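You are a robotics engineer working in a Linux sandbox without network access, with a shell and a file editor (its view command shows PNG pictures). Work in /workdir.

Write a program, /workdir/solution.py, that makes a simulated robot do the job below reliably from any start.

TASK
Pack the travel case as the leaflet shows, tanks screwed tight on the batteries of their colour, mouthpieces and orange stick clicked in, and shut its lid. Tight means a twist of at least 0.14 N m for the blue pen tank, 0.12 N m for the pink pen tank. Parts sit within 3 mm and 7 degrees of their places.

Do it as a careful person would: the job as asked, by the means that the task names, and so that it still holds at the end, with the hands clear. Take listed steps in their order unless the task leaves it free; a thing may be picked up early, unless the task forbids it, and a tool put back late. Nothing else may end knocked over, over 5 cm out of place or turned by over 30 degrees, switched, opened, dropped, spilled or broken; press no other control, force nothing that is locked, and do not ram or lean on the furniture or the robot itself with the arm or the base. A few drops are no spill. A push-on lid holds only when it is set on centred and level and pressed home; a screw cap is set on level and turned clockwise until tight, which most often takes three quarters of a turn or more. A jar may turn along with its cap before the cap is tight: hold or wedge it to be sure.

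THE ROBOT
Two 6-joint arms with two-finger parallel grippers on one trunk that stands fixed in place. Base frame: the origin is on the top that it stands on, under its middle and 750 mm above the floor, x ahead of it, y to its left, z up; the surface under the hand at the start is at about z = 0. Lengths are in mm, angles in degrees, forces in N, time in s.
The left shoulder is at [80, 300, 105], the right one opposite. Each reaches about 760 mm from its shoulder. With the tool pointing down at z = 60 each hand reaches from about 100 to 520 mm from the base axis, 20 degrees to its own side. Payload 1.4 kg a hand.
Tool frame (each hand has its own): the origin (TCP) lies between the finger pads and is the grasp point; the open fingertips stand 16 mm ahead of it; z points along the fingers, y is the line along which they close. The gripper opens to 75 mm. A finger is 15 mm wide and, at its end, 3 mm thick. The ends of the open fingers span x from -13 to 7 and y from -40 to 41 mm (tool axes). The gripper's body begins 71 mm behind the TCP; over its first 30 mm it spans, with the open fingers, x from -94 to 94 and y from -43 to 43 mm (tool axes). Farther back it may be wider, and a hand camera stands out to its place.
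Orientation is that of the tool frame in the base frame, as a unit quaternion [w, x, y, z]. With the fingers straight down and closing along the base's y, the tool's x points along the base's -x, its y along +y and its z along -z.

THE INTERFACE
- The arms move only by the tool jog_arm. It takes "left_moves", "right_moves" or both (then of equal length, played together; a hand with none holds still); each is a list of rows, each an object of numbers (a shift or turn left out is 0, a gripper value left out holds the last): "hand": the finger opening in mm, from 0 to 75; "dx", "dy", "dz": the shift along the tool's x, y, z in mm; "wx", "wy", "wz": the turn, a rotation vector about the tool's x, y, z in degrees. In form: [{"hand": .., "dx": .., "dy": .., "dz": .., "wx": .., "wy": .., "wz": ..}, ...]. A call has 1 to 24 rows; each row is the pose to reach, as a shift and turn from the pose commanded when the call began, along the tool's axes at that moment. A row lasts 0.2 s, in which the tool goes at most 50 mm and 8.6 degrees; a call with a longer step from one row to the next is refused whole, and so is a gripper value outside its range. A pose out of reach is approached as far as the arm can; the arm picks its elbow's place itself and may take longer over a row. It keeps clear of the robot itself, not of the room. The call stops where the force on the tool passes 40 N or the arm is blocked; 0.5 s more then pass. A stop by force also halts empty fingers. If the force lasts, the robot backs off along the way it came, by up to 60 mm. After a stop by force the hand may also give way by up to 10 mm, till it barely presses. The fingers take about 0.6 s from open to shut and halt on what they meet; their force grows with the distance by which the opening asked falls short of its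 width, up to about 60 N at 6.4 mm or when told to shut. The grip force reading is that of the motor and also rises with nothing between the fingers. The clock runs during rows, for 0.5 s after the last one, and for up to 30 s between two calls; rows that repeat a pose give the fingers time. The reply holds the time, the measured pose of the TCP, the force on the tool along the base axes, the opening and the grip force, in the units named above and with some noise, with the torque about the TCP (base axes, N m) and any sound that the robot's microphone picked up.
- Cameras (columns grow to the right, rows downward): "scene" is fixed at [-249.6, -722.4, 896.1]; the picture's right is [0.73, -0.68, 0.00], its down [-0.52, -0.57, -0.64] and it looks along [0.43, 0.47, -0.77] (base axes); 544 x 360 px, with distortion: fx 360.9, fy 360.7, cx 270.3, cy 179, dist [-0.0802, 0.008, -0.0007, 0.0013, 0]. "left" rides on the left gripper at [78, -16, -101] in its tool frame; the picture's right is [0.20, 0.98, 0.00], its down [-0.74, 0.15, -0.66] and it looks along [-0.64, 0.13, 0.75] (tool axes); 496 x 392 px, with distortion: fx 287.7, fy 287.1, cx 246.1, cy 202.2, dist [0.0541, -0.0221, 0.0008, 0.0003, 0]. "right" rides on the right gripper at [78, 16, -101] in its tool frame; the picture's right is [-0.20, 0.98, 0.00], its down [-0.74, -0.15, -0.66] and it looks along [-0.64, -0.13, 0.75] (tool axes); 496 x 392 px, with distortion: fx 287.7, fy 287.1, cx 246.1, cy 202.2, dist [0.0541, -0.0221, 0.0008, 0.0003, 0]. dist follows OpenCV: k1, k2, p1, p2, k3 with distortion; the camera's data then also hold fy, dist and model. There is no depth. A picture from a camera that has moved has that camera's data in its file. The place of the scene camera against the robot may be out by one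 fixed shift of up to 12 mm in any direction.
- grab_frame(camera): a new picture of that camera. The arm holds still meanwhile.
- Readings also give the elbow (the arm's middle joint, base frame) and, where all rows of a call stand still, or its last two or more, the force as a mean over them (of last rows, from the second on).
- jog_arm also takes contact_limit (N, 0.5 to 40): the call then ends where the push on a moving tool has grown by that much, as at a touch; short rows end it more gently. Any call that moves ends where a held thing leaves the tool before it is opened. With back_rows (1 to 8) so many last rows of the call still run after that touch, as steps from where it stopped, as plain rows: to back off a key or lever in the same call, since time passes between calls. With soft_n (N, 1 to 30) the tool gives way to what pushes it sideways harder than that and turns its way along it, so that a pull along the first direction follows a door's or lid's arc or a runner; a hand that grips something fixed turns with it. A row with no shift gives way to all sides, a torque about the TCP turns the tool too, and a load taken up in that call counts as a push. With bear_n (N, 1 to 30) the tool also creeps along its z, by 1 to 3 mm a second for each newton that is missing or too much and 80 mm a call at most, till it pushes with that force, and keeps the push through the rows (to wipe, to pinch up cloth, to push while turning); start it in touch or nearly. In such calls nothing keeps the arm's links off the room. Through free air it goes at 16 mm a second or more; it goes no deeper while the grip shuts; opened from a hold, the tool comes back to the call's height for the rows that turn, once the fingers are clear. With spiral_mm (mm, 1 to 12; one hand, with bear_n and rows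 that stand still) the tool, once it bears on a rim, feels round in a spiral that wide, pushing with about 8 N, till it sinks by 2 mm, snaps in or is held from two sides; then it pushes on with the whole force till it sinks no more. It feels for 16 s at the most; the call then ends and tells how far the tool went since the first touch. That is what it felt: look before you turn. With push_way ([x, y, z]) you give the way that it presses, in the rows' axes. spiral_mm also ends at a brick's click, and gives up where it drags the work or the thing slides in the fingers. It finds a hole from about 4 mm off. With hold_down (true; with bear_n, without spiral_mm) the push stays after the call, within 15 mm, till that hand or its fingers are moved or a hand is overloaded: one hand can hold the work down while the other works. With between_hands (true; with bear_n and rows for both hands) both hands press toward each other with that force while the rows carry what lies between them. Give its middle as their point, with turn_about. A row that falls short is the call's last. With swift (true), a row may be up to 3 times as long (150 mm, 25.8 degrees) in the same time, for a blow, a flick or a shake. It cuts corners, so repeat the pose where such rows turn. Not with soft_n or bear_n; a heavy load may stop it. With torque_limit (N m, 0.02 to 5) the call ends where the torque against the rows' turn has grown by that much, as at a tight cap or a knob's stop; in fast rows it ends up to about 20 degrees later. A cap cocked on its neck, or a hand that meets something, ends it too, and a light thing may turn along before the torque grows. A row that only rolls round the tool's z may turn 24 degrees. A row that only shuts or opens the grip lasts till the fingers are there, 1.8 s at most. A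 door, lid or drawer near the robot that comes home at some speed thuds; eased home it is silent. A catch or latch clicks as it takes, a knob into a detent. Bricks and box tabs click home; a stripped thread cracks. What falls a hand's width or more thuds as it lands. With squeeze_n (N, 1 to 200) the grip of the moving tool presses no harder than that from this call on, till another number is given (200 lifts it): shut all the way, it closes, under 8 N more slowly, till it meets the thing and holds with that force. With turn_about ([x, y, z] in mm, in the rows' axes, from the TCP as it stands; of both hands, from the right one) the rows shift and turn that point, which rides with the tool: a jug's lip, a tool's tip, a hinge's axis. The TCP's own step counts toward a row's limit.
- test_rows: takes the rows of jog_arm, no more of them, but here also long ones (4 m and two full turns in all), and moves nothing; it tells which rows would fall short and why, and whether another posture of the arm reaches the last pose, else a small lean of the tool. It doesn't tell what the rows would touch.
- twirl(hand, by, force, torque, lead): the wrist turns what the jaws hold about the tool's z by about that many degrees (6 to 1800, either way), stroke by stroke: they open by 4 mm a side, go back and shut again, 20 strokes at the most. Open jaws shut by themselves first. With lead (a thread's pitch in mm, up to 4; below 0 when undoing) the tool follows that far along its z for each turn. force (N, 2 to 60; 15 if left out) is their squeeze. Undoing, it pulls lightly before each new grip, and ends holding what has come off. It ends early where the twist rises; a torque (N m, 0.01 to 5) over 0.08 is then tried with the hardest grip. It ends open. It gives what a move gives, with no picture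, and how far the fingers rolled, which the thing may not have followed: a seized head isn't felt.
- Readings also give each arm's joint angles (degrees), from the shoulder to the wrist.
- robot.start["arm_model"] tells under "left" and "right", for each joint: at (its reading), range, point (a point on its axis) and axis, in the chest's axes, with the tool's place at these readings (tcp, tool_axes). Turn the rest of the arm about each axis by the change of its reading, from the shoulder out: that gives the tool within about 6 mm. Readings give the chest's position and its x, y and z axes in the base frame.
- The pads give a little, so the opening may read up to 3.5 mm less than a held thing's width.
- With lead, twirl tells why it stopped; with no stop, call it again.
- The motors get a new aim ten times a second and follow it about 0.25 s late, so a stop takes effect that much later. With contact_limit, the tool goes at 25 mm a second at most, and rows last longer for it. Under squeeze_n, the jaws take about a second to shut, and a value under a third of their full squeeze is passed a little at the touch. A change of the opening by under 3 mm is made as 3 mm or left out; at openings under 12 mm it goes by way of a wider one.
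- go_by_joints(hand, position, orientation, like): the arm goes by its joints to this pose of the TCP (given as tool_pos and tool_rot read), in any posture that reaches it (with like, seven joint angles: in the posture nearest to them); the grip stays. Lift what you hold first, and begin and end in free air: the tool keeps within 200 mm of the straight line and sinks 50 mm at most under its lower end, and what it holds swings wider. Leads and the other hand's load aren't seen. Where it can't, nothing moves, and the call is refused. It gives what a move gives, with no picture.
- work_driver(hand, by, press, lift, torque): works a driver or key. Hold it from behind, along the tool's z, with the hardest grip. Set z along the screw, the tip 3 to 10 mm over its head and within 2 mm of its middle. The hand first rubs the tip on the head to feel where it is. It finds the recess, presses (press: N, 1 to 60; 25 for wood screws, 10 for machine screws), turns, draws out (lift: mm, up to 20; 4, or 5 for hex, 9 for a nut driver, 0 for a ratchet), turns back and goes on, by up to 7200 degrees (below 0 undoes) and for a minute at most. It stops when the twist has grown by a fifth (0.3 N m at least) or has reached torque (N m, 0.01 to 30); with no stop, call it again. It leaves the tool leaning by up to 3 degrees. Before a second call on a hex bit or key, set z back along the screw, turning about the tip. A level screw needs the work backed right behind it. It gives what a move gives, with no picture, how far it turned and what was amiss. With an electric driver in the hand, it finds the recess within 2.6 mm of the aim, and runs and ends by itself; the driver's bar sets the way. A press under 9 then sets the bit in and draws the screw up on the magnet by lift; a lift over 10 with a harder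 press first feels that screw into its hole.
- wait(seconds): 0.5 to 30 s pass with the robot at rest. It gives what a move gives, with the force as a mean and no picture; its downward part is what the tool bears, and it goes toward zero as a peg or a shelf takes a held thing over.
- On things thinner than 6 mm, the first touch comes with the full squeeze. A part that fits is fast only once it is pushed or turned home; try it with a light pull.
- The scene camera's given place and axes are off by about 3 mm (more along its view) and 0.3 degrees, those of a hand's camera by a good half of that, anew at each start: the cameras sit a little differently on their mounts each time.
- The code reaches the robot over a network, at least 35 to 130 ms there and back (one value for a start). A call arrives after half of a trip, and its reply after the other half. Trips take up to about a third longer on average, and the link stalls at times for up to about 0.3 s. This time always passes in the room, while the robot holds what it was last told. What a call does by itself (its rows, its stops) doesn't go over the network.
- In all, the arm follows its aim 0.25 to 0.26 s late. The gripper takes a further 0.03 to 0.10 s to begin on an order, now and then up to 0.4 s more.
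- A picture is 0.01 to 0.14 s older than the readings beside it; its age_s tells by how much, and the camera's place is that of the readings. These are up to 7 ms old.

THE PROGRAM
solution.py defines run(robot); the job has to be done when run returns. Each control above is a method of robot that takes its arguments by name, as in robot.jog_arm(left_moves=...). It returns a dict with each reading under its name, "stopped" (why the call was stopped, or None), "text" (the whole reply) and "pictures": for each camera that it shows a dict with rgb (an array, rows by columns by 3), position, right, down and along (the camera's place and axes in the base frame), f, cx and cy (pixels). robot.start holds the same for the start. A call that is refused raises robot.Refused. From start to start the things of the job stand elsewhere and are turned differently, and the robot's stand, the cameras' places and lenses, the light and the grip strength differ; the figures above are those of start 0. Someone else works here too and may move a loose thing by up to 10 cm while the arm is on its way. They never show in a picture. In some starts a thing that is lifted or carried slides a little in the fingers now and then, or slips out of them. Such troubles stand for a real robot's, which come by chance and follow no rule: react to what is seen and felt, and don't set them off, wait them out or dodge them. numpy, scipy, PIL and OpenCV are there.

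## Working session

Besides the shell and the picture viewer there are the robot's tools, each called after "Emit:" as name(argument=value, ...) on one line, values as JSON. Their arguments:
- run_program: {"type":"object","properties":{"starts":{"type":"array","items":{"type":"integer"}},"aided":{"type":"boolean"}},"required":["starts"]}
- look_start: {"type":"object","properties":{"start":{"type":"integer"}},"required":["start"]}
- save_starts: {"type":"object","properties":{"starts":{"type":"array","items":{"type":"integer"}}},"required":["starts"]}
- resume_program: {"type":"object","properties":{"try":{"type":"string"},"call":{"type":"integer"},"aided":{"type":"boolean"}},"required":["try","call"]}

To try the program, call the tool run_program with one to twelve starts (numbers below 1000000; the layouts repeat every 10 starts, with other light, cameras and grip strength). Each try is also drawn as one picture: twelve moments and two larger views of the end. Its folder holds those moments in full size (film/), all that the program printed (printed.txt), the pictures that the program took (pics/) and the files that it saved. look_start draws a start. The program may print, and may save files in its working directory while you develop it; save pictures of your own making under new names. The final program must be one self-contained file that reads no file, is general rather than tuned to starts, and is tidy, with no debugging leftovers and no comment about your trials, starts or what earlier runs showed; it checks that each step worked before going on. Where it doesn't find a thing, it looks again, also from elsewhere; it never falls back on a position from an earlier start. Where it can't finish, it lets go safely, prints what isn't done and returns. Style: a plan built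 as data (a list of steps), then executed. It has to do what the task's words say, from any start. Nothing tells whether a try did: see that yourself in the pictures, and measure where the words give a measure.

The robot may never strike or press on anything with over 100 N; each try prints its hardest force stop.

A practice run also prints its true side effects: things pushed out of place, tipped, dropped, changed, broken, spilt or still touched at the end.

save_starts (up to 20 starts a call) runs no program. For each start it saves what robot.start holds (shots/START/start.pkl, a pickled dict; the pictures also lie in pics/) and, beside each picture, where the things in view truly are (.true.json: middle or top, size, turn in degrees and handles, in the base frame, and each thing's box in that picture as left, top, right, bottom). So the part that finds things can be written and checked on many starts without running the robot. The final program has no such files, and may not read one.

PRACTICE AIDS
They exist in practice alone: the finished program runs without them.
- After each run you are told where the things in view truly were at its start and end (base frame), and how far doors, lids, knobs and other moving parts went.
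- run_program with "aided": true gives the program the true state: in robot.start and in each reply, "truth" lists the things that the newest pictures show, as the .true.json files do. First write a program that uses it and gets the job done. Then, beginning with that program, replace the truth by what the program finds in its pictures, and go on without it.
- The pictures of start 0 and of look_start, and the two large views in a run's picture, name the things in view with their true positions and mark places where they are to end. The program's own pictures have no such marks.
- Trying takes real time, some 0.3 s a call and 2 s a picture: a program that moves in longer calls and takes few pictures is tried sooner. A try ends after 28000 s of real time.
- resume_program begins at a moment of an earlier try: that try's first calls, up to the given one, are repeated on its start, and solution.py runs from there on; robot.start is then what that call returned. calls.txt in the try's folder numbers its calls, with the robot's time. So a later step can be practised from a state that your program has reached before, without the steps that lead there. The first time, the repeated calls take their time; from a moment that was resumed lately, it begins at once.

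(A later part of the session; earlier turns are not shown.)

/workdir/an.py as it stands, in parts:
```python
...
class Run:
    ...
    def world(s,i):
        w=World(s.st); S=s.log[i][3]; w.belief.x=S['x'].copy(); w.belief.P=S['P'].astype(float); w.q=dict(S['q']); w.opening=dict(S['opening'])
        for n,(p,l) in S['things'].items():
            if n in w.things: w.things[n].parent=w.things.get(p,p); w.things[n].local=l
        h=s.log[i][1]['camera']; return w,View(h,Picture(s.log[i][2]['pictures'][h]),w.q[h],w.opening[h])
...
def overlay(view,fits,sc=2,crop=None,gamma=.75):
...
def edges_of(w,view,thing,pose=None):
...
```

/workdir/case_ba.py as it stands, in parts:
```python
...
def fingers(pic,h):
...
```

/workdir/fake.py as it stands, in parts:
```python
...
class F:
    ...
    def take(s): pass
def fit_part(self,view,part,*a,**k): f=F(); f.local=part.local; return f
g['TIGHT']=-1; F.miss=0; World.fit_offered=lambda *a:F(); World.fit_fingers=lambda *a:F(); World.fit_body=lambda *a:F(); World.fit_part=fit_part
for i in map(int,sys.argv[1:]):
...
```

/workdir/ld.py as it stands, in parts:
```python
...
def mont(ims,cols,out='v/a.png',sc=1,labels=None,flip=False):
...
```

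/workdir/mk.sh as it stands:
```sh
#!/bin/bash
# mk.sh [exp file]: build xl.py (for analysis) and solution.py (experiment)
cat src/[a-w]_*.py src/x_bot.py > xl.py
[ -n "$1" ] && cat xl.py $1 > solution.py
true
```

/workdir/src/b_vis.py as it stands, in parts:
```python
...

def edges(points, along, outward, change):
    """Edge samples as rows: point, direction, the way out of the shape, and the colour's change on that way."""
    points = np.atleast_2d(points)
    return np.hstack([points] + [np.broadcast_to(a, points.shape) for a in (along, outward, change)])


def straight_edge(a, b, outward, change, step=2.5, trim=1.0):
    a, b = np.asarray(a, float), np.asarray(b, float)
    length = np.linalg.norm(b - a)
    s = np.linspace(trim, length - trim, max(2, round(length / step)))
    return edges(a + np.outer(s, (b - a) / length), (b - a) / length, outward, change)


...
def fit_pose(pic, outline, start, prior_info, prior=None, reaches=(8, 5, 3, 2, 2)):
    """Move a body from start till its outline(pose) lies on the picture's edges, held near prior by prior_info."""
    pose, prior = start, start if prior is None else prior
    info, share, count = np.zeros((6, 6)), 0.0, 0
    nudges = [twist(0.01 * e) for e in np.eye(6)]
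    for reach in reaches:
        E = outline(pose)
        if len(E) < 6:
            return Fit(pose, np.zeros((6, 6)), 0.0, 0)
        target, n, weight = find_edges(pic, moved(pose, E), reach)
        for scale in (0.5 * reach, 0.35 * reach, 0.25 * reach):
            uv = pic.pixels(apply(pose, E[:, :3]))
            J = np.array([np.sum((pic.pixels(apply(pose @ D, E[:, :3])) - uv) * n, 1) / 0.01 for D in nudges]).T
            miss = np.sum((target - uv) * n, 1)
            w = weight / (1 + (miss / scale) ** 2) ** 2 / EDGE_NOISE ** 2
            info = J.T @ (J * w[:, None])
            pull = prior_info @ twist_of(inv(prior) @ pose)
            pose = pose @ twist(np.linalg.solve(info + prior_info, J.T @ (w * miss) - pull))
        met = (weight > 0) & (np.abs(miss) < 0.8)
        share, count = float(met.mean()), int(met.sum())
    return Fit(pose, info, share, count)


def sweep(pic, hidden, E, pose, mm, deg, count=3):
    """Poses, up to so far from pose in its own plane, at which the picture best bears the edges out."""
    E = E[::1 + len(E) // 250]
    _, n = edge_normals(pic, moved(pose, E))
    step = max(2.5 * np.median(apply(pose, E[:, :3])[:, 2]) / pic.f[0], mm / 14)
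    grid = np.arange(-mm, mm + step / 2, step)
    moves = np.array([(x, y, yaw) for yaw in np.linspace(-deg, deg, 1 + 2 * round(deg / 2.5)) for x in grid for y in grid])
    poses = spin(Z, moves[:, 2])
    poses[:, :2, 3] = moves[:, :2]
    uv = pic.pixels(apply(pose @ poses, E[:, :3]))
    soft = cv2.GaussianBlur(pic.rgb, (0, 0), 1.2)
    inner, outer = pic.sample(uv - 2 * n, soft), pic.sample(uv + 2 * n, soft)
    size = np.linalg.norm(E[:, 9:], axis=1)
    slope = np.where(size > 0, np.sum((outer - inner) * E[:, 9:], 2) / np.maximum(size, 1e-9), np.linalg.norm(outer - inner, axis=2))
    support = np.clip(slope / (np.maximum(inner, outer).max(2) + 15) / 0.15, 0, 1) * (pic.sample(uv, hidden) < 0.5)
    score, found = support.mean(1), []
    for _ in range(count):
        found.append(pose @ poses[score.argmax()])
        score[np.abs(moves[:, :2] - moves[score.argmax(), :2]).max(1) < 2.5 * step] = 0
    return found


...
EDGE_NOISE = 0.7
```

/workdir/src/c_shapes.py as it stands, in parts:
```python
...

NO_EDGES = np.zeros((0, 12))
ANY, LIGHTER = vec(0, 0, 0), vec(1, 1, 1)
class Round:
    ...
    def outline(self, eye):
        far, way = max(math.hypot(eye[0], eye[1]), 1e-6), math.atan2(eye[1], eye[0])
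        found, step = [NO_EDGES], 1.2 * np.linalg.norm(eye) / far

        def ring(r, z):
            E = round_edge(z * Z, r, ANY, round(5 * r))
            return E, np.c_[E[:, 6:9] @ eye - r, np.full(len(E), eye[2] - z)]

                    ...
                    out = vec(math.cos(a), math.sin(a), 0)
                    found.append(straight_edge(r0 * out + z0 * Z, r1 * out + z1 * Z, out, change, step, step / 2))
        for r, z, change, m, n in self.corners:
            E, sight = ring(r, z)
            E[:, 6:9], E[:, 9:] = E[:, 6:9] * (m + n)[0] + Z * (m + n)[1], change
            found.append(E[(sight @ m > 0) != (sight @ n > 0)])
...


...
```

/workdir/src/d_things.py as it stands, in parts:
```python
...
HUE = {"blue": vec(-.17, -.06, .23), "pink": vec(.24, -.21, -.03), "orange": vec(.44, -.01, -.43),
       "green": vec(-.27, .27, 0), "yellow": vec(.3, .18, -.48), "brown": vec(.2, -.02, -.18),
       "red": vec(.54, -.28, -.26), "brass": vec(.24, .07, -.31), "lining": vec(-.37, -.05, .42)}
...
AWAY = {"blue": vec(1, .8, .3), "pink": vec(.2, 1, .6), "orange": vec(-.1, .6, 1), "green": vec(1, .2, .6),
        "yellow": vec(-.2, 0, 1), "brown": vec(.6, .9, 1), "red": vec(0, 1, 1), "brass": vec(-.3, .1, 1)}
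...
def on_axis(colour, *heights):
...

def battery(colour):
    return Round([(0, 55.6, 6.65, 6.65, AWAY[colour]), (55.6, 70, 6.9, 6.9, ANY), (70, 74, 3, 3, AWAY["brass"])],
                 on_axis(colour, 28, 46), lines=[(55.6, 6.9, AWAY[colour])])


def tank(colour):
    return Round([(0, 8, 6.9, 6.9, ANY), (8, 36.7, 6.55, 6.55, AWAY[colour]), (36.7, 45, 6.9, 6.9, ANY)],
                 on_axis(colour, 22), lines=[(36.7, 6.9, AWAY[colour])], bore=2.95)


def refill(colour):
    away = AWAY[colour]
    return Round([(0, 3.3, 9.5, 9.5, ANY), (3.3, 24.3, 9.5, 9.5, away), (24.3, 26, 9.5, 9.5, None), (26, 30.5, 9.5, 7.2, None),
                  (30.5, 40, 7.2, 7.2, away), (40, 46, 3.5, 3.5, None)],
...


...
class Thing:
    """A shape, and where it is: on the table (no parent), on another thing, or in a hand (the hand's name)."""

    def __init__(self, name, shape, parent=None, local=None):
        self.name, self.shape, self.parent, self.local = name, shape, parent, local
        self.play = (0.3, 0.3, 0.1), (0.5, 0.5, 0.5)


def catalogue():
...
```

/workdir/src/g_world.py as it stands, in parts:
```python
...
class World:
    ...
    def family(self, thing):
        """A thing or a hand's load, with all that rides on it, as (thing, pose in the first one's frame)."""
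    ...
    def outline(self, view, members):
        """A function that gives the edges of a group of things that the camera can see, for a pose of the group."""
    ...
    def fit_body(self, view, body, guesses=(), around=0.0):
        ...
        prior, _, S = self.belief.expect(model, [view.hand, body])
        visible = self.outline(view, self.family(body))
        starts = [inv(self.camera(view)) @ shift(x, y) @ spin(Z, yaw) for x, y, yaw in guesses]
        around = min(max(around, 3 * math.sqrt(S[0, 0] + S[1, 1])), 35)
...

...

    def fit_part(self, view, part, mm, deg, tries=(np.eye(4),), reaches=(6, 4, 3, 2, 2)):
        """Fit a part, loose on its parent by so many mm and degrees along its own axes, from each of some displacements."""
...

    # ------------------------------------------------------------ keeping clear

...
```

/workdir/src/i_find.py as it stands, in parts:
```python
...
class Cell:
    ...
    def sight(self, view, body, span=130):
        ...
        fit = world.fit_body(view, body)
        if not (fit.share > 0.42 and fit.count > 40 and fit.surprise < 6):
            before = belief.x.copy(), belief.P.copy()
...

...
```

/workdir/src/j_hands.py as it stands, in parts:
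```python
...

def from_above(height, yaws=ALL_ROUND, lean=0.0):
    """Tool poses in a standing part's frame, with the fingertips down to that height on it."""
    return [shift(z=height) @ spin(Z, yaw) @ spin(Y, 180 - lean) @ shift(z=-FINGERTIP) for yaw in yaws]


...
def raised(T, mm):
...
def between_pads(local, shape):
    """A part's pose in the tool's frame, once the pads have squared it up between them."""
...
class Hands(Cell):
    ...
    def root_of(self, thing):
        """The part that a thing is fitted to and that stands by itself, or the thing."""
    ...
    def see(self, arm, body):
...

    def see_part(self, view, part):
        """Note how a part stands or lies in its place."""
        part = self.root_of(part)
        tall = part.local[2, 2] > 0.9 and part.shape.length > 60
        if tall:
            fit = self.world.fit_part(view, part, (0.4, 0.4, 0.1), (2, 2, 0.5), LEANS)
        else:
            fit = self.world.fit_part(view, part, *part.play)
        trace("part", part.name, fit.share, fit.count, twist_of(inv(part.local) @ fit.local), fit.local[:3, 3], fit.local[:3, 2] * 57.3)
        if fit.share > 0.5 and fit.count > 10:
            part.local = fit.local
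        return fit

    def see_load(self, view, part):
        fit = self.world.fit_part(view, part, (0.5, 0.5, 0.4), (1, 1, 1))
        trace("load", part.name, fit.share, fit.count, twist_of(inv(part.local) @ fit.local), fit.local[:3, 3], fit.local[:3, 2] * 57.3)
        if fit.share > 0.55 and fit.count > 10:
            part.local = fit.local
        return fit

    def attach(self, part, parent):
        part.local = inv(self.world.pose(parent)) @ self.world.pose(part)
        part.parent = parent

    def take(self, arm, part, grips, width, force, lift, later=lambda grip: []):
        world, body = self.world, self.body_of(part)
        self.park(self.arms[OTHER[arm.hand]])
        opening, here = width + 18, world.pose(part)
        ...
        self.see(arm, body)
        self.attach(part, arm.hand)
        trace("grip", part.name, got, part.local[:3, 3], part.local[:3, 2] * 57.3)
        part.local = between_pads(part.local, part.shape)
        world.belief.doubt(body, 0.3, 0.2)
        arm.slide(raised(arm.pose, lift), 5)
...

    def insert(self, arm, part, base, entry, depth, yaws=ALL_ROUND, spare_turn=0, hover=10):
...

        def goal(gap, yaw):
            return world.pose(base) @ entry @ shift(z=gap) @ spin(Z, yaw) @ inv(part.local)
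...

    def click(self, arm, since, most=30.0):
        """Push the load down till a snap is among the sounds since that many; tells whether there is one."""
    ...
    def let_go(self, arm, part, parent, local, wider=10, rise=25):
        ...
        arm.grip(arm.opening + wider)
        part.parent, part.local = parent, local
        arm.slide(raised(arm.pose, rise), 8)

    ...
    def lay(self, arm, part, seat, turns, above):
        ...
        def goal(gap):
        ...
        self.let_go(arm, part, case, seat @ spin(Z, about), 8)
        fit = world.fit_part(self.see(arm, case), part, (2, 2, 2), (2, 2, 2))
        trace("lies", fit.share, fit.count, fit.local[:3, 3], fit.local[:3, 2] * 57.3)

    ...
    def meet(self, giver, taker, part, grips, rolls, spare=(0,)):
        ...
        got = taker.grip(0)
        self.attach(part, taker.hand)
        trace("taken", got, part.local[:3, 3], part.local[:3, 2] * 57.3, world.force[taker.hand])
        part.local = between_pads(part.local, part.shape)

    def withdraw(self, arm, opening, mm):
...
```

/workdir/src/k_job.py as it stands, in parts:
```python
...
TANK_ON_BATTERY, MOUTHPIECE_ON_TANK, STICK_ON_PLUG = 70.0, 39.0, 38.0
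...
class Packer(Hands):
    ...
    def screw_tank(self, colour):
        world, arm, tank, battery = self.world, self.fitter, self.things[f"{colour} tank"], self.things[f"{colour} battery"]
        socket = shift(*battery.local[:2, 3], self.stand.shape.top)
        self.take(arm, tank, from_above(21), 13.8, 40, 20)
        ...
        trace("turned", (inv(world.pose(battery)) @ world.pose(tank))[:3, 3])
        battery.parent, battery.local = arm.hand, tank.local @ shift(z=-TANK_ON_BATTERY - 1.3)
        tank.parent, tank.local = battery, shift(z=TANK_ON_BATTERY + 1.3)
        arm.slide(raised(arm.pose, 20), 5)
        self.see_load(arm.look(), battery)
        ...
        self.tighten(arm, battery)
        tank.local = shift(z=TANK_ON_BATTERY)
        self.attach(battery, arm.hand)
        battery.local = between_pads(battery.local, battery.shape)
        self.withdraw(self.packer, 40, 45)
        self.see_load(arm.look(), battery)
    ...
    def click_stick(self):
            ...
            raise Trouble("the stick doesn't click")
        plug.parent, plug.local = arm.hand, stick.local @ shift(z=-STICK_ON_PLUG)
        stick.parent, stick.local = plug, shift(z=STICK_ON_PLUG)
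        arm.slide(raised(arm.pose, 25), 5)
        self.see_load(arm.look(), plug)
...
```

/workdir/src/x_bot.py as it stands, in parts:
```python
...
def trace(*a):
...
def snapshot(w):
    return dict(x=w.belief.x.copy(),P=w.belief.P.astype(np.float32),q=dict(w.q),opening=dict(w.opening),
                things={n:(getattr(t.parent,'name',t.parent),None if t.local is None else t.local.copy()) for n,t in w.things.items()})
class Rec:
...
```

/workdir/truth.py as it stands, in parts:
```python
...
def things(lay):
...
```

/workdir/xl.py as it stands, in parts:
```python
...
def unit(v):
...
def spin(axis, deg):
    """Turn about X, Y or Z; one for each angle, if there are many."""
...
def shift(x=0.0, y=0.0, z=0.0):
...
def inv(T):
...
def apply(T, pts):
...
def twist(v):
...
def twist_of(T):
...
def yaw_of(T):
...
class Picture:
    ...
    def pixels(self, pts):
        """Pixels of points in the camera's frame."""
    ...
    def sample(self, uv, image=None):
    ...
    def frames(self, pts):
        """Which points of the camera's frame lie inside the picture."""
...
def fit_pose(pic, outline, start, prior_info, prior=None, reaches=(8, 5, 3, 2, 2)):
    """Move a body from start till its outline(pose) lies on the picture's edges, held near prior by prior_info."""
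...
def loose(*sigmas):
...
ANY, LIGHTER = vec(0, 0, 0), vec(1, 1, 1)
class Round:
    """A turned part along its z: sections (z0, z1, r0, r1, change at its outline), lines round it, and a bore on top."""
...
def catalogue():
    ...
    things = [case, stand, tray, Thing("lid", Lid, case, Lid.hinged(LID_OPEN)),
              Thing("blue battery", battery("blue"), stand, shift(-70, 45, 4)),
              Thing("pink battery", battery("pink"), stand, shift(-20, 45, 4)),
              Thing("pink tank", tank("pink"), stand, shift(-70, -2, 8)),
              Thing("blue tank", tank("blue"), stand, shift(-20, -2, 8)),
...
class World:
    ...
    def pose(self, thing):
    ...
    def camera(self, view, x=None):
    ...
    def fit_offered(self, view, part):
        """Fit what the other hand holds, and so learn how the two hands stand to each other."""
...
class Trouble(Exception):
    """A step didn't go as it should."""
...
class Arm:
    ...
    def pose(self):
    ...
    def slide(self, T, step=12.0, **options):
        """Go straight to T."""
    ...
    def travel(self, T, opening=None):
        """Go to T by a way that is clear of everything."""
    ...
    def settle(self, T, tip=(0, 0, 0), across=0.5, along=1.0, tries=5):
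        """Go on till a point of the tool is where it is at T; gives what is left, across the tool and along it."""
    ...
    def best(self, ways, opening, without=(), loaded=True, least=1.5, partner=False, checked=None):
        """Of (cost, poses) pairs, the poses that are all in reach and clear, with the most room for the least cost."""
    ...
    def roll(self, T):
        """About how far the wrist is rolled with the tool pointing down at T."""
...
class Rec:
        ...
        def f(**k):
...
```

View /workdir/v/a.png

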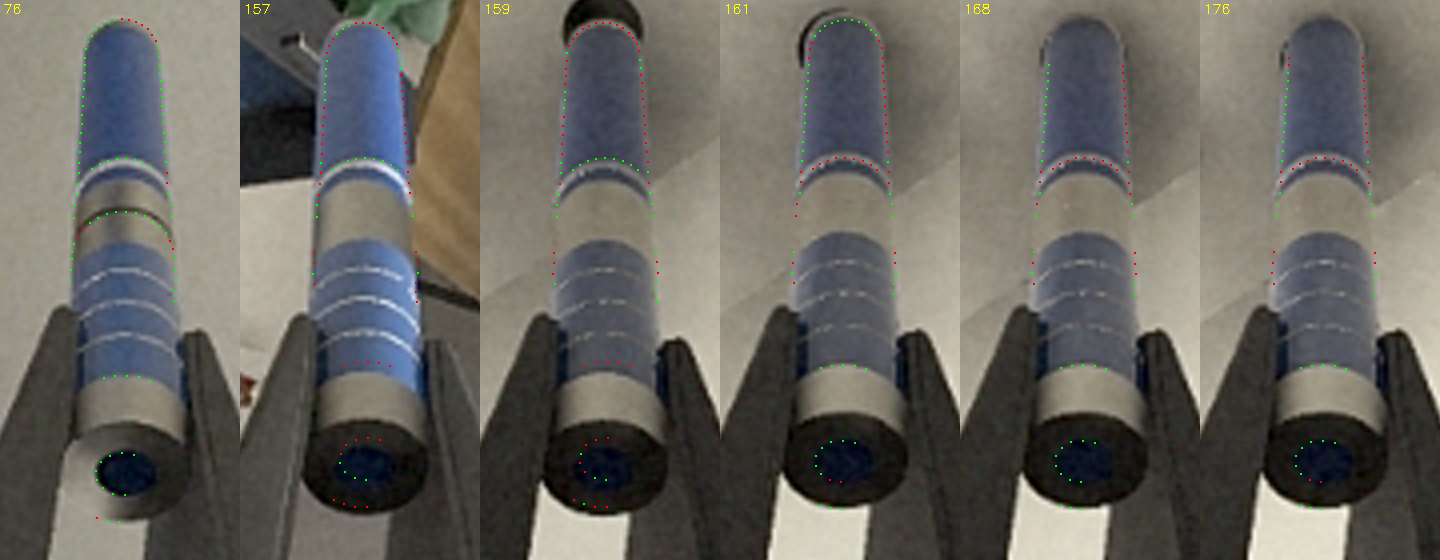

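```bash
cd /workdir && python3 - <<'EOF'
from an import *
r=Run(18,0)
def prof(w,v,P,rad,z0,z1,tag):
    eye=inv(P)[:3,3]; a=math.atan2(eye[1],eye[0])+np.radians(np.linspace(-30,30,9))
    zs=np.arange(z0,z1,.2); pts=np.stack([np.stack([rad*np.cos(a),rad*np.sin(a),0*a+z],1) for z in zs])
    c=v.pic.sample(v.pic.pixels(apply(P,pts))).mean(1); g=c[4:]-c[:-4]; m=np.linalg.norm(g,axis=1)
    print(tag,[(round(float(zs[k+2]),1),int(g[k][0]),int(g[k][2])) for k in range(1,len(m)-1) if m[k]>m[k-1] and m[k]>=m[k+1] and m[k]>8 and m[k]>=m[max(k-3,0):k+4].max()])
ims=[]
for i in (79,82,84):
    w,v=r.world(i); t=w.things['blue battery']; f=w.fit_offered(v,t); prof(w,v,f.pose,6.8,-4,122,i)
    if i!=82:
        c=v.pic.pixels(apply(f.pose,Z*58)).astype(int); ims.append(overlay(v,[edges_of(w,v,t,f.pose)],3,(max(c[0]-45,0),max(c[1]-150,0),c[0]+45,c[1]+110)))
w,v=r.world(76); t=w.things['blue battery']; prof(w,v,inv(w.camera(v))@w.pose(t),6.8,-4,122,76)
for i in (51,53,63,65):
  if i in r.pics:
    w,v=r.world(i)
    for n in ('pink battery','blue battery','pink tank'):
        t=w.things[n]; P=inv(w.camera(v))@w.pose(t.parent)@shift(*t.local[:3,3])
        if v.pic.frames(apply(P,[Z*20,Z*t.shape.length])).all(): prof(w,v,P,6.8,10,t.shape.length,(i,n))
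mont([np.rot90(i) for i in ims],1,'v/a.png')
EOF
```

```text
79 [(0.0, -48, -42), (3.2, -15, 14), (55.6, 100, 52), (57.8, -99, -50), (61.8, 19, -37), (70.0, -42, -43), (71.2, 49, 50), (79.4, -19, 41), (86.0, 71, 37), (87.0, -71, -43), (93.2, 57, 22), (94.0, -59, -44), (95.6, -1, -7), (98.2, -1, -8), (101.0, -12, -13)]
82 [(0.0, -48, -43), (3.2, -23, -9), (55.6, 105, 53), (58.0, -107, -53), (61.8, 12, -48), (70.0, -33, -35), (71.2, 41, 42), (79.2, -11, 53), (86.0, 81, 41), (87.0, -81, -44), (94.0, -63, -44), (95.8, -1, -9), (97.2, -1, -9), (99.2, 0, -10), (101.0, -14, -15)]
84 [(0.0, -45, -41), (3.2, -21, -10), (55.6, 106, 52), (58.0, -106, -51), (62.0, 5, -55), (70.0, -26, -28), (71.2, 36, 38), (79.2, -6, 61), (86.0, 85, 45), (86.8, -81, -48), (93.0, 68, 25), (93.8, -69, -46), (96.8, -1, -8), (98.4, 0, -8), (100.8, -20, -18)]
76 [(1.4, -13, -9), (55.2, 27, 18), (58.0, -27, -20), (61.4, 15, 6), (69.4, -14, -14), (71.2, 16, 15), (79.2, -13, 0), (85.4, 16, 13), (86.6, -15, -12), (92.4, 13, 9), (93.8, -13, -10), (99.4, 16, 12), (100.8, -15, -11), (107.8, 24, 7), (115.8, -37, -33), (120.8, -11, -6)]
(51, 'pink battery') [(13.6, -21, -23), (54.6, 11, 16), (56.8, -13, -18), (60.6, 22, 26), (68.6, 37, 42), (71.6, -5, -7)]
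(51, 'pink tank') []
(53, 'pink battery') [(15.0, -30, -32), (55.8, 14, 24), (58.0, -16, -26), (62.0, 32, 39), (72.4, -8, -7)]
(53, 'blue battery') [(54.4, 8, 5), (57.0, -6, -4), (61.0, 13, 8), (69.0, 23, 36)]
(53, 'pink tank') [(13.4, 5, 4), (36.8, 5, 8)]
(63, 'pink battery') [(12.0, -8, -10), (54.0, 4, 6), (56.8, -4, -5), (60.4, 5, 6), (68.2, 17, 22)]
(63, 'blue battery') [(15.0, -15, -10), (55.6, 18, 13), (58.4, -18, -15), (61.4, 15, 8), (69.8, -21, -19)]
(63, 'pink tank') [(10.6, -8, -8)]
(65, 'pink battery') [(13.6, -5, -6), (14.8, -5, -6), (55.8, 3, 4), (63.2, 5, 7), (71.0, 15, 22)]
(65, 'blue battery') [(11.4, -17, -13), (54.0, 14, 10), (57.2, -13, -11), (60.6, 15, 7)]
(65, 'pink tank') [(40.6, 12, 13)]
```

```bash
cd /workdir && python3 - <<'EOF'
s=open('src/d_things.py').read()
a=s.index('def battery(colour)'); b=s.index('def refill(colour)')
s=s[:a]+'''def battery(colour):
    away, fade = AWAY[colour], 0.2 - unit(HUE[colour])
    return Round([(0, 3.2, 6.8, 6.8, ANY), (3.2, 61.8, 6.75, 6.75, away), (61.8, 70, 6.9, 6.9, ANY), (70, 74, 3, 3, AWAY["brass"])],
                 on_axis(colour, 28, 46), lines=[(3.2, 6.9, -fade), (55.6, 6.9, away), (58, 6.9, -away), (61.8, 6.9, fade)])


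def tank(colour):
    away, fade = AWAY[colour], 0.2 - unit(HUE[colour])
    return Round([(0, 8, 6.9, 6.9, ANY), (8, 36.7, 6.55, 6.55, away), (36.7, 45, 6.9, 6.9, ANY)],
                 on_axis(colour, 22), lines=[(8, 6.9, -fade), (36.7, 6.9, fade), (45, 6.9, ANY)], bore=2.95)


'''+s[b:]
open('src/d_things.py','w').write(s)
s=open('src/g_world.py').read()
a=s.index('    def fit_part('); b=s.index('    # ------------------------------------------------------------ keeping clear')
s=s[:a]+'''    def fit_part(self, view, part, local, pivot, play, tries=((0,) * 6,), reaches=(6, 4, 3, 2, 2)):
        """Fit a part that sits at local on its parent, with some play (mm, degrees) in the frame pivot, from each try at it."""
        seat = inv(self.camera(view)) @ self.pose(part.parent) @ pivot
        visible = self.outline(view, [(thing, inv(pivot) @ local @ T) for thing, T in self.family(part)])
        fits = [fit_pose(view.pic, visible, seat @ twist(v), loose(*play), seat, reaches) for v in tries]
        for fit in fits:
            fit.miss = twist_of(inv(seat) @ fit.pose)
            fit.local = pivot @ twist(fit.miss) @ inv(pivot) @ local
        return max(fits, key=lambda f: f.share * f.count - np.sum(np.square(f.miss / play)))

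'''+s[b:]
open('src/g_world.py','w').write(s)
EOF
./mk.sh; python3 - <<'EOF'
from an import *
r=Run(18,0); ims=[]
LE=[(0,)*6]+[(0,0,0,d*math.cos(a),d*math.sin(a),0) for d,n in ((2,6),(4,10)) for a in np.arange(n)*2*np.pi/n]
for i in (51,53,63,65):
  w,v=r.world(i)
  for n in ('blue battery','pink battery'):
    t=w.things[n]; L=catalogue()[n].local; t.local=L
    for tries in (LE[:1],LE):
        f=w.fit_part(v,t,L,L@shift(z=8),(.4,.4,.1,2,2,.5),tries); print(i,n,'%.2f'%f.share,f.count,f.miss)
    if i in (63,65) and n=='blue battery':
        for t.local in (L,f.local):
            c=v.pic.pixels(apply(inv(w.camera(v))@w.pose(t),Z*50)).astype(int); ims.append(overlay(v,[edges_of(w,v,t)],4,(c[0]-30,c[1]-45,c[0]+30,c[1]+55)))
for i in (74,76,157,159,161,168,170,176):
    w,v=r.world(i); t=w.things['blue battery']
    f=w.fit_part(v,t,t.local,shift(z=10),(.6,.25,.7,.7,2,1),[(0,0,0,0,a,0) for a in (-2,0,2)]); print(i,'%.2f'%f.share,f.count,f.miss,f.local[:3,3],f.local[:3,2]*57.3)
    if i in (157,161): 
        t.local=f.local; c=v.pic.pixels(apply(inv(w.camera(v))@w.pose(t),Z*50)).astype(int)
        ims.append(overlay(v,[edges_of(w,v,t)],4,(c[0]-30,c[1]-45,c[0]+30,c[1]+85)))
mont(ims,6,'v/a.png')
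EOF
```

```text
51 blue battery 0.76 22 [-0.04 -0.01 -0.    0.56 -0.08 -0.  ]
51 blue battery 0.76 22 [-0.04 -0.01 -0.    0.56 -0.08 -0.  ]
51 pink battery 0.92 85 [ 0.06 -0.37  0.01  0.3  -0.54  0.  ]
51 pink battery 0.92 85 [ 0.06 -0.37  0.01  0.3  -0.55  0.  ]
53 blue battery 0.67 24 [ 0.01 -0.09  0.01 -0.1   0.31 -0.  ]
53 blue battery 0.68 25 [ 0.01 -0.08  0.   -0.02  0.3  -0.  ]
53 pink battery 0.87 94 [ 0.08 -0.    0.03 -0.02  0.15 -0.  ]
53 pink battery 0.88 95 [ 0.08 -0.    0.03 -0.01  0.15 -0.  ]
63 blue battery 0.81 48 [ 0.05  0.04 -0.    0.53 -0.81 -0.  ]
63 blue battery 0.81 48 [ 0.05  0.03 -0.    0.53 -0.81 -0.  ]
63 pink battery 0.82 40 [-0.33 -0.04  0.    0.39 -0.49 -0.  ]
63 pink battery 0.82 40 [-0.33 -0.04  0.    0.39 -0.49 -0.  ]
65 blue battery 0.79 41 [ 0.19  0.09  0.   -0.37  0.53 -0.  ]
65 blue battery 0.79 41 [ 0.19  0.09  0.   -0.36  0.53 -0.  ]
65 pink battery 0.84 41 [ 0.4  -0.    0.   -0.58  0.4  -0.  ]
65 pink battery 0.84 41 [ 0.39 -0.    0.   -0.58  0.41 -0.  ]
74 0.87 116 [-0.16 -0.02  0.1  -0.05 -0.37 -0.01] [  1.04  -0.13 109.05] [  0.03   0.04 -57.3 ]
76 0.96 128 [ 0.11  0.1  -0.15  0.03 -0.4   0.03] [  0.98  -0.07 108.89] [  0.12  -0.03 -57.3 ]
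157 0.72 91 [-0.82 -0.15 -0.45  0.37  0.85 -0.08] [  2.53  -0.79 110.03] [ -0.79   0.37 -57.29]
159 0.75 97 [-0.95 -0.12 -0.49 -0.37  0.94 -0.07] [  2.56   0.52 109.99] [ -0.88  -0.36 -57.29]
161 0.72 93 [ 0.08  0.01  0.06 -0.    0.73  0.  ] [  2.5    0.65 110.43] [ -1.03  -0.43 -57.29]
168 0.76 85 [ 0.01  0.02  0.11 -0.11  0.83  0.  ] [  2.6    0.85 110.47] [ -1.13  -0.54 -57.29]
170 0.71 91 [ 0.13 -0.03 -0.02 -0.11  0.56 -0.  ] [  2.26   0.8  110.35] [ -0.86  -0.54 -57.29]
176 0.71 80 [-0.02  0.02  0.14 -0.17  0.86  0.  ] [  2.63   0.95 110.5 ] [ -1.16  -0.6  -57.29]
```

View /workdir/v/a.png

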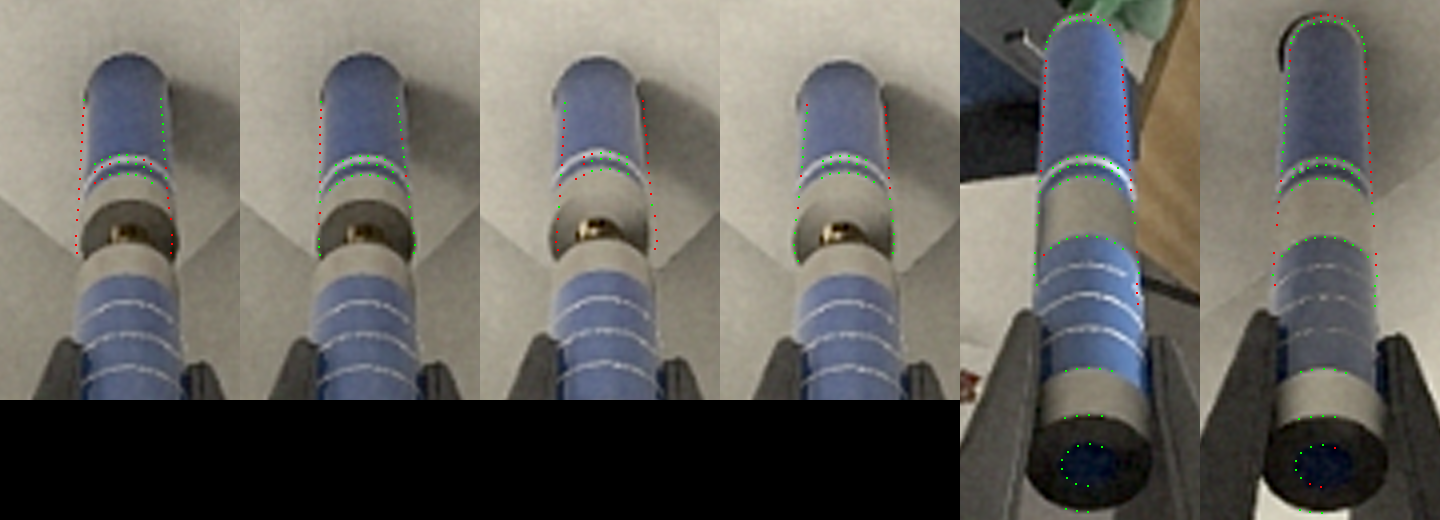

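```bash
cd /workdir && python3 - <<'EOF'
s=open('src/b_vis.py').read()
s=s.replace('''def edges(points, along, outward, change):
    """Edge samples as rows: point, direction, the way out of the shape, and the colour's change on that way."""
    points = np.atleast_2d(points)
    return np.hstack([points] + [np.broadcast_to(a, points.shape) for a in (along, outward, change)])
''','''def edges(points, along, outward, change, slack=0.0):
    """Edge samples as rows: point, direction, the way out of the shape, the colour's change on that way, slack in pixels."""
    points = np.atleast_2d(points)
    return np.hstack([points] + [np.broadcast_to(a, points.shape) for a in (along, outward, change)] + [0 * points[:, :1] + slack])
''').replace("def straight_edge(a, b, outward, change, step=2.5, trim=1.0):","def straight_edge(a, b, outward, change, step=2.5, trim=1.0, slack=0.0):").replace("(b - a) / length, outward, change)","(b - a) / length, outward, change, slack)")
s=s.replace("w = weight / (1 + (miss / scale) ** 2) ** 2 / EDGE_NOISE ** 2","w = weight / (1 + (miss / (scale + 2 * E[:, 12])) ** 2) ** 2 / (EDGE_NOISE + E[:, 12] / 2) ** 2")
s=s.replace("(np.abs(miss) < 0.8)","(np.abs(miss) < 0.8 + E[:, 12])")
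s=s.replace("size = np.linalg.norm(E[:, 9:], axis=1)","size = np.linalg.norm(E[:, 9:12], axis=1)").replace("(outer - inner) * E[:, 9:], 2)","(outer - inner) * E[:, 9:12], 2)")
open('src/b_vis.py','w').write(s)
s=open('src/c_shapes.py').read()
s=s.replace("np.zeros((0, 12))","np.zeros((0, 13))").replace("E[:, 6:9], E[:, 9:] =","E[:, 6:9], E[:, 9:12] =").replace("out, change, step, step / 2))","out, change, step, step / 2, 1.0))")
open('src/c_shapes.py','w').write(s)
s=open('src/g_world.py').read()
s=s.replace("tries=((0,) * 6,), reaches=(6, 4, 3, 2, 2))","tries=((0,) * 6,), reaches=(6, 4, 3, 3, 2.5))")
open('src/g_world.py','w').write(s)
EOF
./mk.sh; cat > t.py <<'EOF'
from an import *
r=Run(18,0); ims=[]
LE=[(0,)*6]+[(0,0,0,d*math.cos(a),d*math.sin(a),0) for d,n in ((2,6),(4,10)) for a in np.arange(n)*2*np.pi/n]
for i in (51,53,63,65):
  w,v=r.world(i)
  for n in ('blue battery','pink battery'):
    t=w.things[n]; L=catalogue()[n].local; t.local=L
    f=w.fit_part(v,t,L,L@shift(z=8),(.4,.4,.1,2,2,.5),LE); print(i,n,'%.2f'%f.share,f.count,f.miss)
for i in (74,76,157,159,161,168,170,176):
    w,v=r.world(i); t=w.things['blue battery']
    f=w.fit_part(v,t,t.local,shift(z=10),(.6,.25,.7,.7,2,1),[(0,0,0,0,a,0) for a in (-2,0,2)]); print(i,'%.2f'%f.share,f.count,f.miss,f.local[:3,3],f.local[:3,2]*57.3)
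EOF
python3 t.py
```

```text
51 blue battery 0.83 24 [-0.05 -0.02 -0.    0.56 -0.07 -0.  ]
51 pink battery 0.97 89 [ 0.04 -0.24  0.01  0.43 -0.53  0.  ]
53 blue battery 0.81 29 [-0.03  0.01  0.01 -0.06  0.33 -0.  ]
53 pink battery 0.95 103 [ 0.08  0.06  0.04  0.07  0.15 -0.  ]
63 blue battery 0.98 57 [-0.19 -0.14 -0.    0.41 -0.61  0.  ]
63 pink battery 0.96 47 [-0.42 -0.02 -0.    0.4  -0.42 -0.  ]
65 blue battery 0.83 43 [ 0.23  0.15 -0.   -0.31  0.49  0.  ]
65 pink battery 0.96 47 [ 0.31 -0.01  0.   -0.58  0.47 -0.  ]
74 0.93 126 [-0.26 -0.07  0.22 -0.12 -0.33 -0.02] [  1.01  -0.07 109.18] [ -0.01  -0.03 -57.3 ]
76 0.96 129 [ 0.1   0.09 -0.14  0.03 -0.4   0.03] [  0.98  -0.07 108.9 ] [  0.12  -0.04 -57.3 ]
157 0.84 107 [-0.91 -0.18 -0.33  0.04  1.02 -0.1 ] [  2.74  -0.25 110.15] [ -0.96   0.04 -57.29]
159 0.91 116 [-1.07 -0.07 -0.29 -0.07  0.96 -0.04] [  2.48   0.06 110.19] [ -0.91  -0.07 -57.29]
161 0.86 109 [ 0.1  -0.01  0.03  0.4   0.46 -0.01] [  2.04  -0.09 110.41] [ -0.76  -0.02 -57.3 ]
168 0.87 97 [-0.06  0.08  0.23  0.39  0.76  0.01] [  2.41   0.03 110.59] [ -1.06  -0.04 -57.29]
170 0.81 104 [ 0.02 -0.04  0.11  0.21  0.57 -0.01] [  2.16   0.22 110.49] [ -0.87  -0.22 -57.29]
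176 0.90 101 [-0.05  0.05  0.22  0.45  0.7   0.  ] [  2.31  -0.11 110.59] [ -1.     0.02 -57.29]
```

```bash
cd /workdir && python3 - <<'EOF'
s=open('src/d_things.py').read()
s=s.replace('''        self.play = (0.3, 0.3, 0.1), (0.5, 0.5, 0.5)
''','''        self.seat, self.untouched = local, True

    def put(self, parent, local):
        self.parent, self.local, self.seat, self.untouched = parent, local, local, False
''').replace('''on another thing, or in a hand (the hand's name)."""''','''on another thing, or in a hand (the hand's name).

    Its seat is where it belongs on its parent; local is where it was last seen there.
    """''')
open('src/d_things.py','w').write(s)
s=open('src/g_world.py').read()
s=s.replace('''        visible = self.outline(view, self.family(body))
''','''        visible = self.outline(view, [(thing, T) for thing, T in self.family(body) if thing.untouched])
''')
open('src/g_world.py','w').write(s)
s=open('src/i_find.py').read()
s=s.replace("if not (fit.share > 0.42 and fit.count > 40 and fit.surprise < 6):","if not (fit.share > 0.42 and fit.count > 15 and fit.surprise < 6):")
open('src/i_find.py','w').write(s)
s=open('src/j_hands.py').read()
a=s.index('LEANS = '); b=s.index('\n\ndef from_above')
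s=s[:a]+'''

def rings(*sizes):
    """The middle of a plane and, for each (radius, count), a ring of points round it."""
    return [(0.0, 0.0)] + [(r * math.cos(a), r * math.sin(a)) for r, count in sizes for a in np.arange(count) * 2 * np.pi / count]
'''+s[b:]
a=s.index('    def see_part('); b=s.index('    def take(')
s=s[:a]+'''    def see_part(self, view, part):
        """Note how a part stands or lies in its place."""
        part = self.root_of(part)
        if part.seat[2, 2] < 0.5:
            play, leans = (0.2, 0.4, 1.5, 1, 0.3, 0.5), rings()
        elif part.shape.length > 60:
            play, leans = (0.4, 0.4, 0.1, 2, 2, 0.5), rings((2, 6), (4, 10))
        else:
            play, leans = (0.4, 0.4, 0.1, 0.8, 0.8, 0.5), rings()
        fit = self.world.fit_part(view, part, part.seat, part.seat @ shift(z=8), play, [(0, 0, 0, a, b, 0) for a, b in leans])
        trace("part", part.name, fit.share, fit.count, fit.miss)
        if fit.share > 0.55 and fit.count > 10:
            part.local, part.untouched = fit.local, False
        return fit

    def see_load(self, view, part):
        """Note how a part sits between the fingers."""
        fit = self.world.fit_part(view, part, part.seat, shift(z=10), (0.6, 0.25, 0.6, 0.7, 2, 1), [(0, 0, 0, 0, a, 0) for a in (0, -2, 2)])
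        trace("load", part.name, fit.share, fit.count, fit.miss, fit.local[:3, 3], fit.local[:3, 2] * 57.3)
        if fit.share > 0.55 and fit.count > 10:
            part.local = fit.local
        return fit

    def attach(self, part, arm):
        part.put(arm.hand, between_pads(inv(arm.pose) @ self.world.pose(part), part.shape))

'''+s[b:]
s=s.replace('''        self.attach(part, arm.hand)
        trace("grip", part.name, got, part.local[:3, 3], part.local[:3, 2] * 57.3)
        part.local = between_pads(part.local, part.shape)
''','''        self.attach(part, arm)
        trace("grip", part.name, got, part.local[:3, 3], part.local[:3, 2] * 57.3)
''').replace('''        self.attach(part, taker.hand)
        trace("taken", got, part.local[:3, 3], part.local[:3, 2] * 57.3, world.force[taker.hand])
        part.local = between_pads(part.local, part.shape)
''','''        self.attach(part, taker)
        trace("taken", got, part.local[:3, 3], part.local[:3, 2] * 57.3, world.force[taker.hand])
''').replace("        part.parent, part.local = parent, local\n","        part.put(parent, local)\n")
a=s.index('        def goal(gap, yaw):'); b=s.index('    def click(')
s=s[:a]+'''        def goal(gap, yaw, aside=(0, 0)):
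            return world.pose(base) @ entry @ shift(*aside, gap) @ spin(Z, yaw) @ inv(part.local)

        def sunk():
            p = (inv(world.pose(base) @ entry) @ world.pose(part))[:3, 3]
            trace("sunk", p, world.force[arm.hand])
            return -p[2]

        def look():
            view = self.see(arm, body)
            self.see_load(view, part)
            if base is not body:
                self.see_part(view, base)

        ways = [(0.02 * abs(arm.roll(goal(0, yaw - spare_turn / 2))),
                 [goal(hover, yaw)] + [goal(-depth, yaw - turned) for turned in range(0, spare_turn + 1, 30)]) for yaw in yaws]
        poses = arm.best(ways, arm.opening + 8, [] if base is body else [base], loaded=False)
        if poses is None:
            raise Trouble(f"no room to set the {part.name}")
        yaw = yaw_of(inv(world.pose(base) @ entry) @ poses[0] @ part.local)
        arm.travel(goal(hover, yaw))
        look()
        for attempt, aside in enumerate(rings() + rings((1, 5), (2, 9))):
            arm.slide(goal(3, yaw, aside), 6)
            if attempt < 2 or attempt % 3 == 0:
                look()
            trace("ready", arm.settle(goal(2.5, yaw, aside), part.local[:3, 3], across=0.45))
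            arm.slide(goal(-min(depth, 4) - 1.5, yaw, aside), 2, free=False)
            if sunk() > min(depth / 2, 2):
                break
        else:
            raise Trouble(f"the {part.name} doesn't go in")
        if depth > 4:
            arm.slide(raised(arm.pose, sunk() - depth - 1), 3, free=False)
            sunk()

'''+s[b:]
s=s.replace('''        fit = world.fit_part(self.see(arm, case), part, (2, 2, 2), (2, 2, 2))
''','''        fit = world.fit_part(self.see(arm, case), part, part.seat, part.seat @ shift(z=30), (2,) * 6)
''')
open('src/j_hands.py','w').write(s)
s=open('src/k_job.py').read()
s=s.replace('''        battery.parent, battery.local = arm.hand, tank.local @ shift(z=-TANK_ON_BATTERY - 1.3)
        tank.parent, tank.local = battery, shift(z=TANK_ON_BATTERY + 1.3)
''','''        battery.put(arm.hand, tank.local @ shift(z=-TANK_ON_BATTERY - 1.3))
        tank.put(battery, shift(z=TANK_ON_BATTERY + 1.3))
''').replace('''        tank.local = shift(z=TANK_ON_BATTERY)
        self.attach(battery, arm.hand)
        battery.local = between_pads(battery.local, battery.shape)
''','''        tank.put(battery, shift(z=TANK_ON_BATTERY))
        self.attach(battery, arm)
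''').replace('''        plug.parent, plug.local = arm.hand, stick.local @ shift(z=-STICK_ON_PLUG)
        stick.parent, stick.local = plug, shift(z=STICK_ON_PLUG)
''','''        plug.put(arm.hand, stick.local @ shift(z=-STICK_ON_PLUG))
        stick.put(plug, shift(z=STICK_ON_PLUG))
''').replace("socket = shift(*battery.local[:2, 3], self.stand.shape.top)","socket = shift(*battery.seat[:2, 3], self.stand.shape.top)")
open('src/k_job.py','w').write(s)
s=open('fake.py').read()
s=s.replace("def fit_part(self,view,part,*a,**k): f=F(); f.local=part.local; return f","def fit_part(self,view,part,local,*a,**k): f=F(); f.local=local; return f").replace("F.miss=0;","F.miss=np.zeros(6);")
open('fake.py','w').write(s)
s=open('src/x_bot.py').read()
s=s.replace("None if t.local is None else t.local.copy())","None if t.local is None else t.local.copy(),t.seat,t.untouched)")
open('src/x_bot.py','w').write(s)
s=open('an.py').read()
s=s.replace("for n,(p,l) in S['things'].items():","for n,(p,l,*m) in S['things'].items():").replace("w.things[n].local=l","w.things[n].local=l; w.things[n].seat,w.things[n].untouched=m or (l,True)")
open('an.py','w').write(s)
EOF
./mk.sh exp/e10.py; python3 fake.py 0; rm -f log.pkl
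```

```text
0 calls 526 pics 167 robot s 767 cpu 23.5
```

Emit:
run_program(starts=[0], aided=true)

```text
start 0: the program ran to its end; ended at 646 s after 400 calls; force stops 0; side effects: mouthpiece is still touched; picture: runs/019_start0/film.png
truly, at the start (base frame, mm): travel case middle [213.0, -240.0, 11.0], turned -87.0 degrees; blue pen battery middle [207.0, 108.0, 41.0], turned -92.0 degrees; pink pen battery middle [205.0, 58.0, 41.0], turned -92.0 degrees; white wall plug middle [192.0, -17.0, 27.0], turned 178.0 degrees; short car plug middle [132.0, -492.0, 21.0], turned -178.0 degrees; tobacco refill middle [231.0, -511.0, 27.0], turned -88.0 degrees; brass pen coil middle [179.0, -421.0, 18.0], turned -88.0 degrees; menthol refill middle [227.0, -420.0, 27.0], turned -88.0 degrees; brass pen coil middle [180.0, -467.0, 18.0], turned -88.0 degrees; vanilla refill middle [229.0, -465.0, 27.0], turned -88.0 degrees; brass pen coil middle [182.0, -513.0, 18.0], turned -88.0 degrees; cherry refill middle [233.0, -557.0, 27.0], turned -88.0 degrees; brass pen coil middle [184.0, -559.0, 18.0], turned -88.0 degrees; blue pen tank middle [158.0, 60.0, 31.0], turned -92.0 degrees; pink pen tank middle [160.0, 110.0, 31.0], turned -92.0 degrees; orange charging stick middle [117.0, -14.0, 29.0], turned 178.0 degrees
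truly, at the end (base frame, mm): travel case middle [213.0, -240.0, 11.0], turned -87.0 degrees; blue pen battery middle [207.0, 107.0, 41.0], turned 53.0 degrees; pink pen battery middle [204.0, 58.0, 41.0], turned 72.0 degrees; white wall plug middle [192.0, -17.0, 27.0], turned 178.0 degrees; short car plug middle [132.0, -492.0, 21.0], turned -178.0 degrees; tobacco refill middle [231.0, -511.0, 27.0], turned -88.0 degrees; brass pen coil middle [179.0, -421.0, 18.0], turned -88.0 degrees; menthol refill middle [227.0, -420.0, 27.0], turned -88.0 degrees; brass pen coil middle [180.0, -467.0, 18.0], turned -88.0 degrees; vanilla refill middle [229.0, -465.0, 27.0], turned -88.0 degrees; brass pen coil middle [182.0, -513.0, 18.0], turned -88.0 degrees; cherry refill middle [233.0, -557.0, 27.0], turned -88.0 degrees; brass pen coil middle [184.0, -559.0, 18.0], turned -88.0 degrees; blue pen tank middle [208.0, 106.0, 97.0], turned -148.0 degrees; black mouthpiece middle [208.0, 103.0, 129.0], turned -83.0 degrees; pink pen tank middle [204.0, 58.0, 97.0], turned -137.0 degrees
truly, parts that move: travel case lid turns from 0 (shut) to 112 (open) degrees: 112 at the start, 112 to 112 on the way, 112 at the end
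line 1734, in run | line 1760, in experiment | line 1655, in click_mouthpiece | line 1477, in insert <run_path>.Trouble: the blue mouthpiece doesn't go in
```

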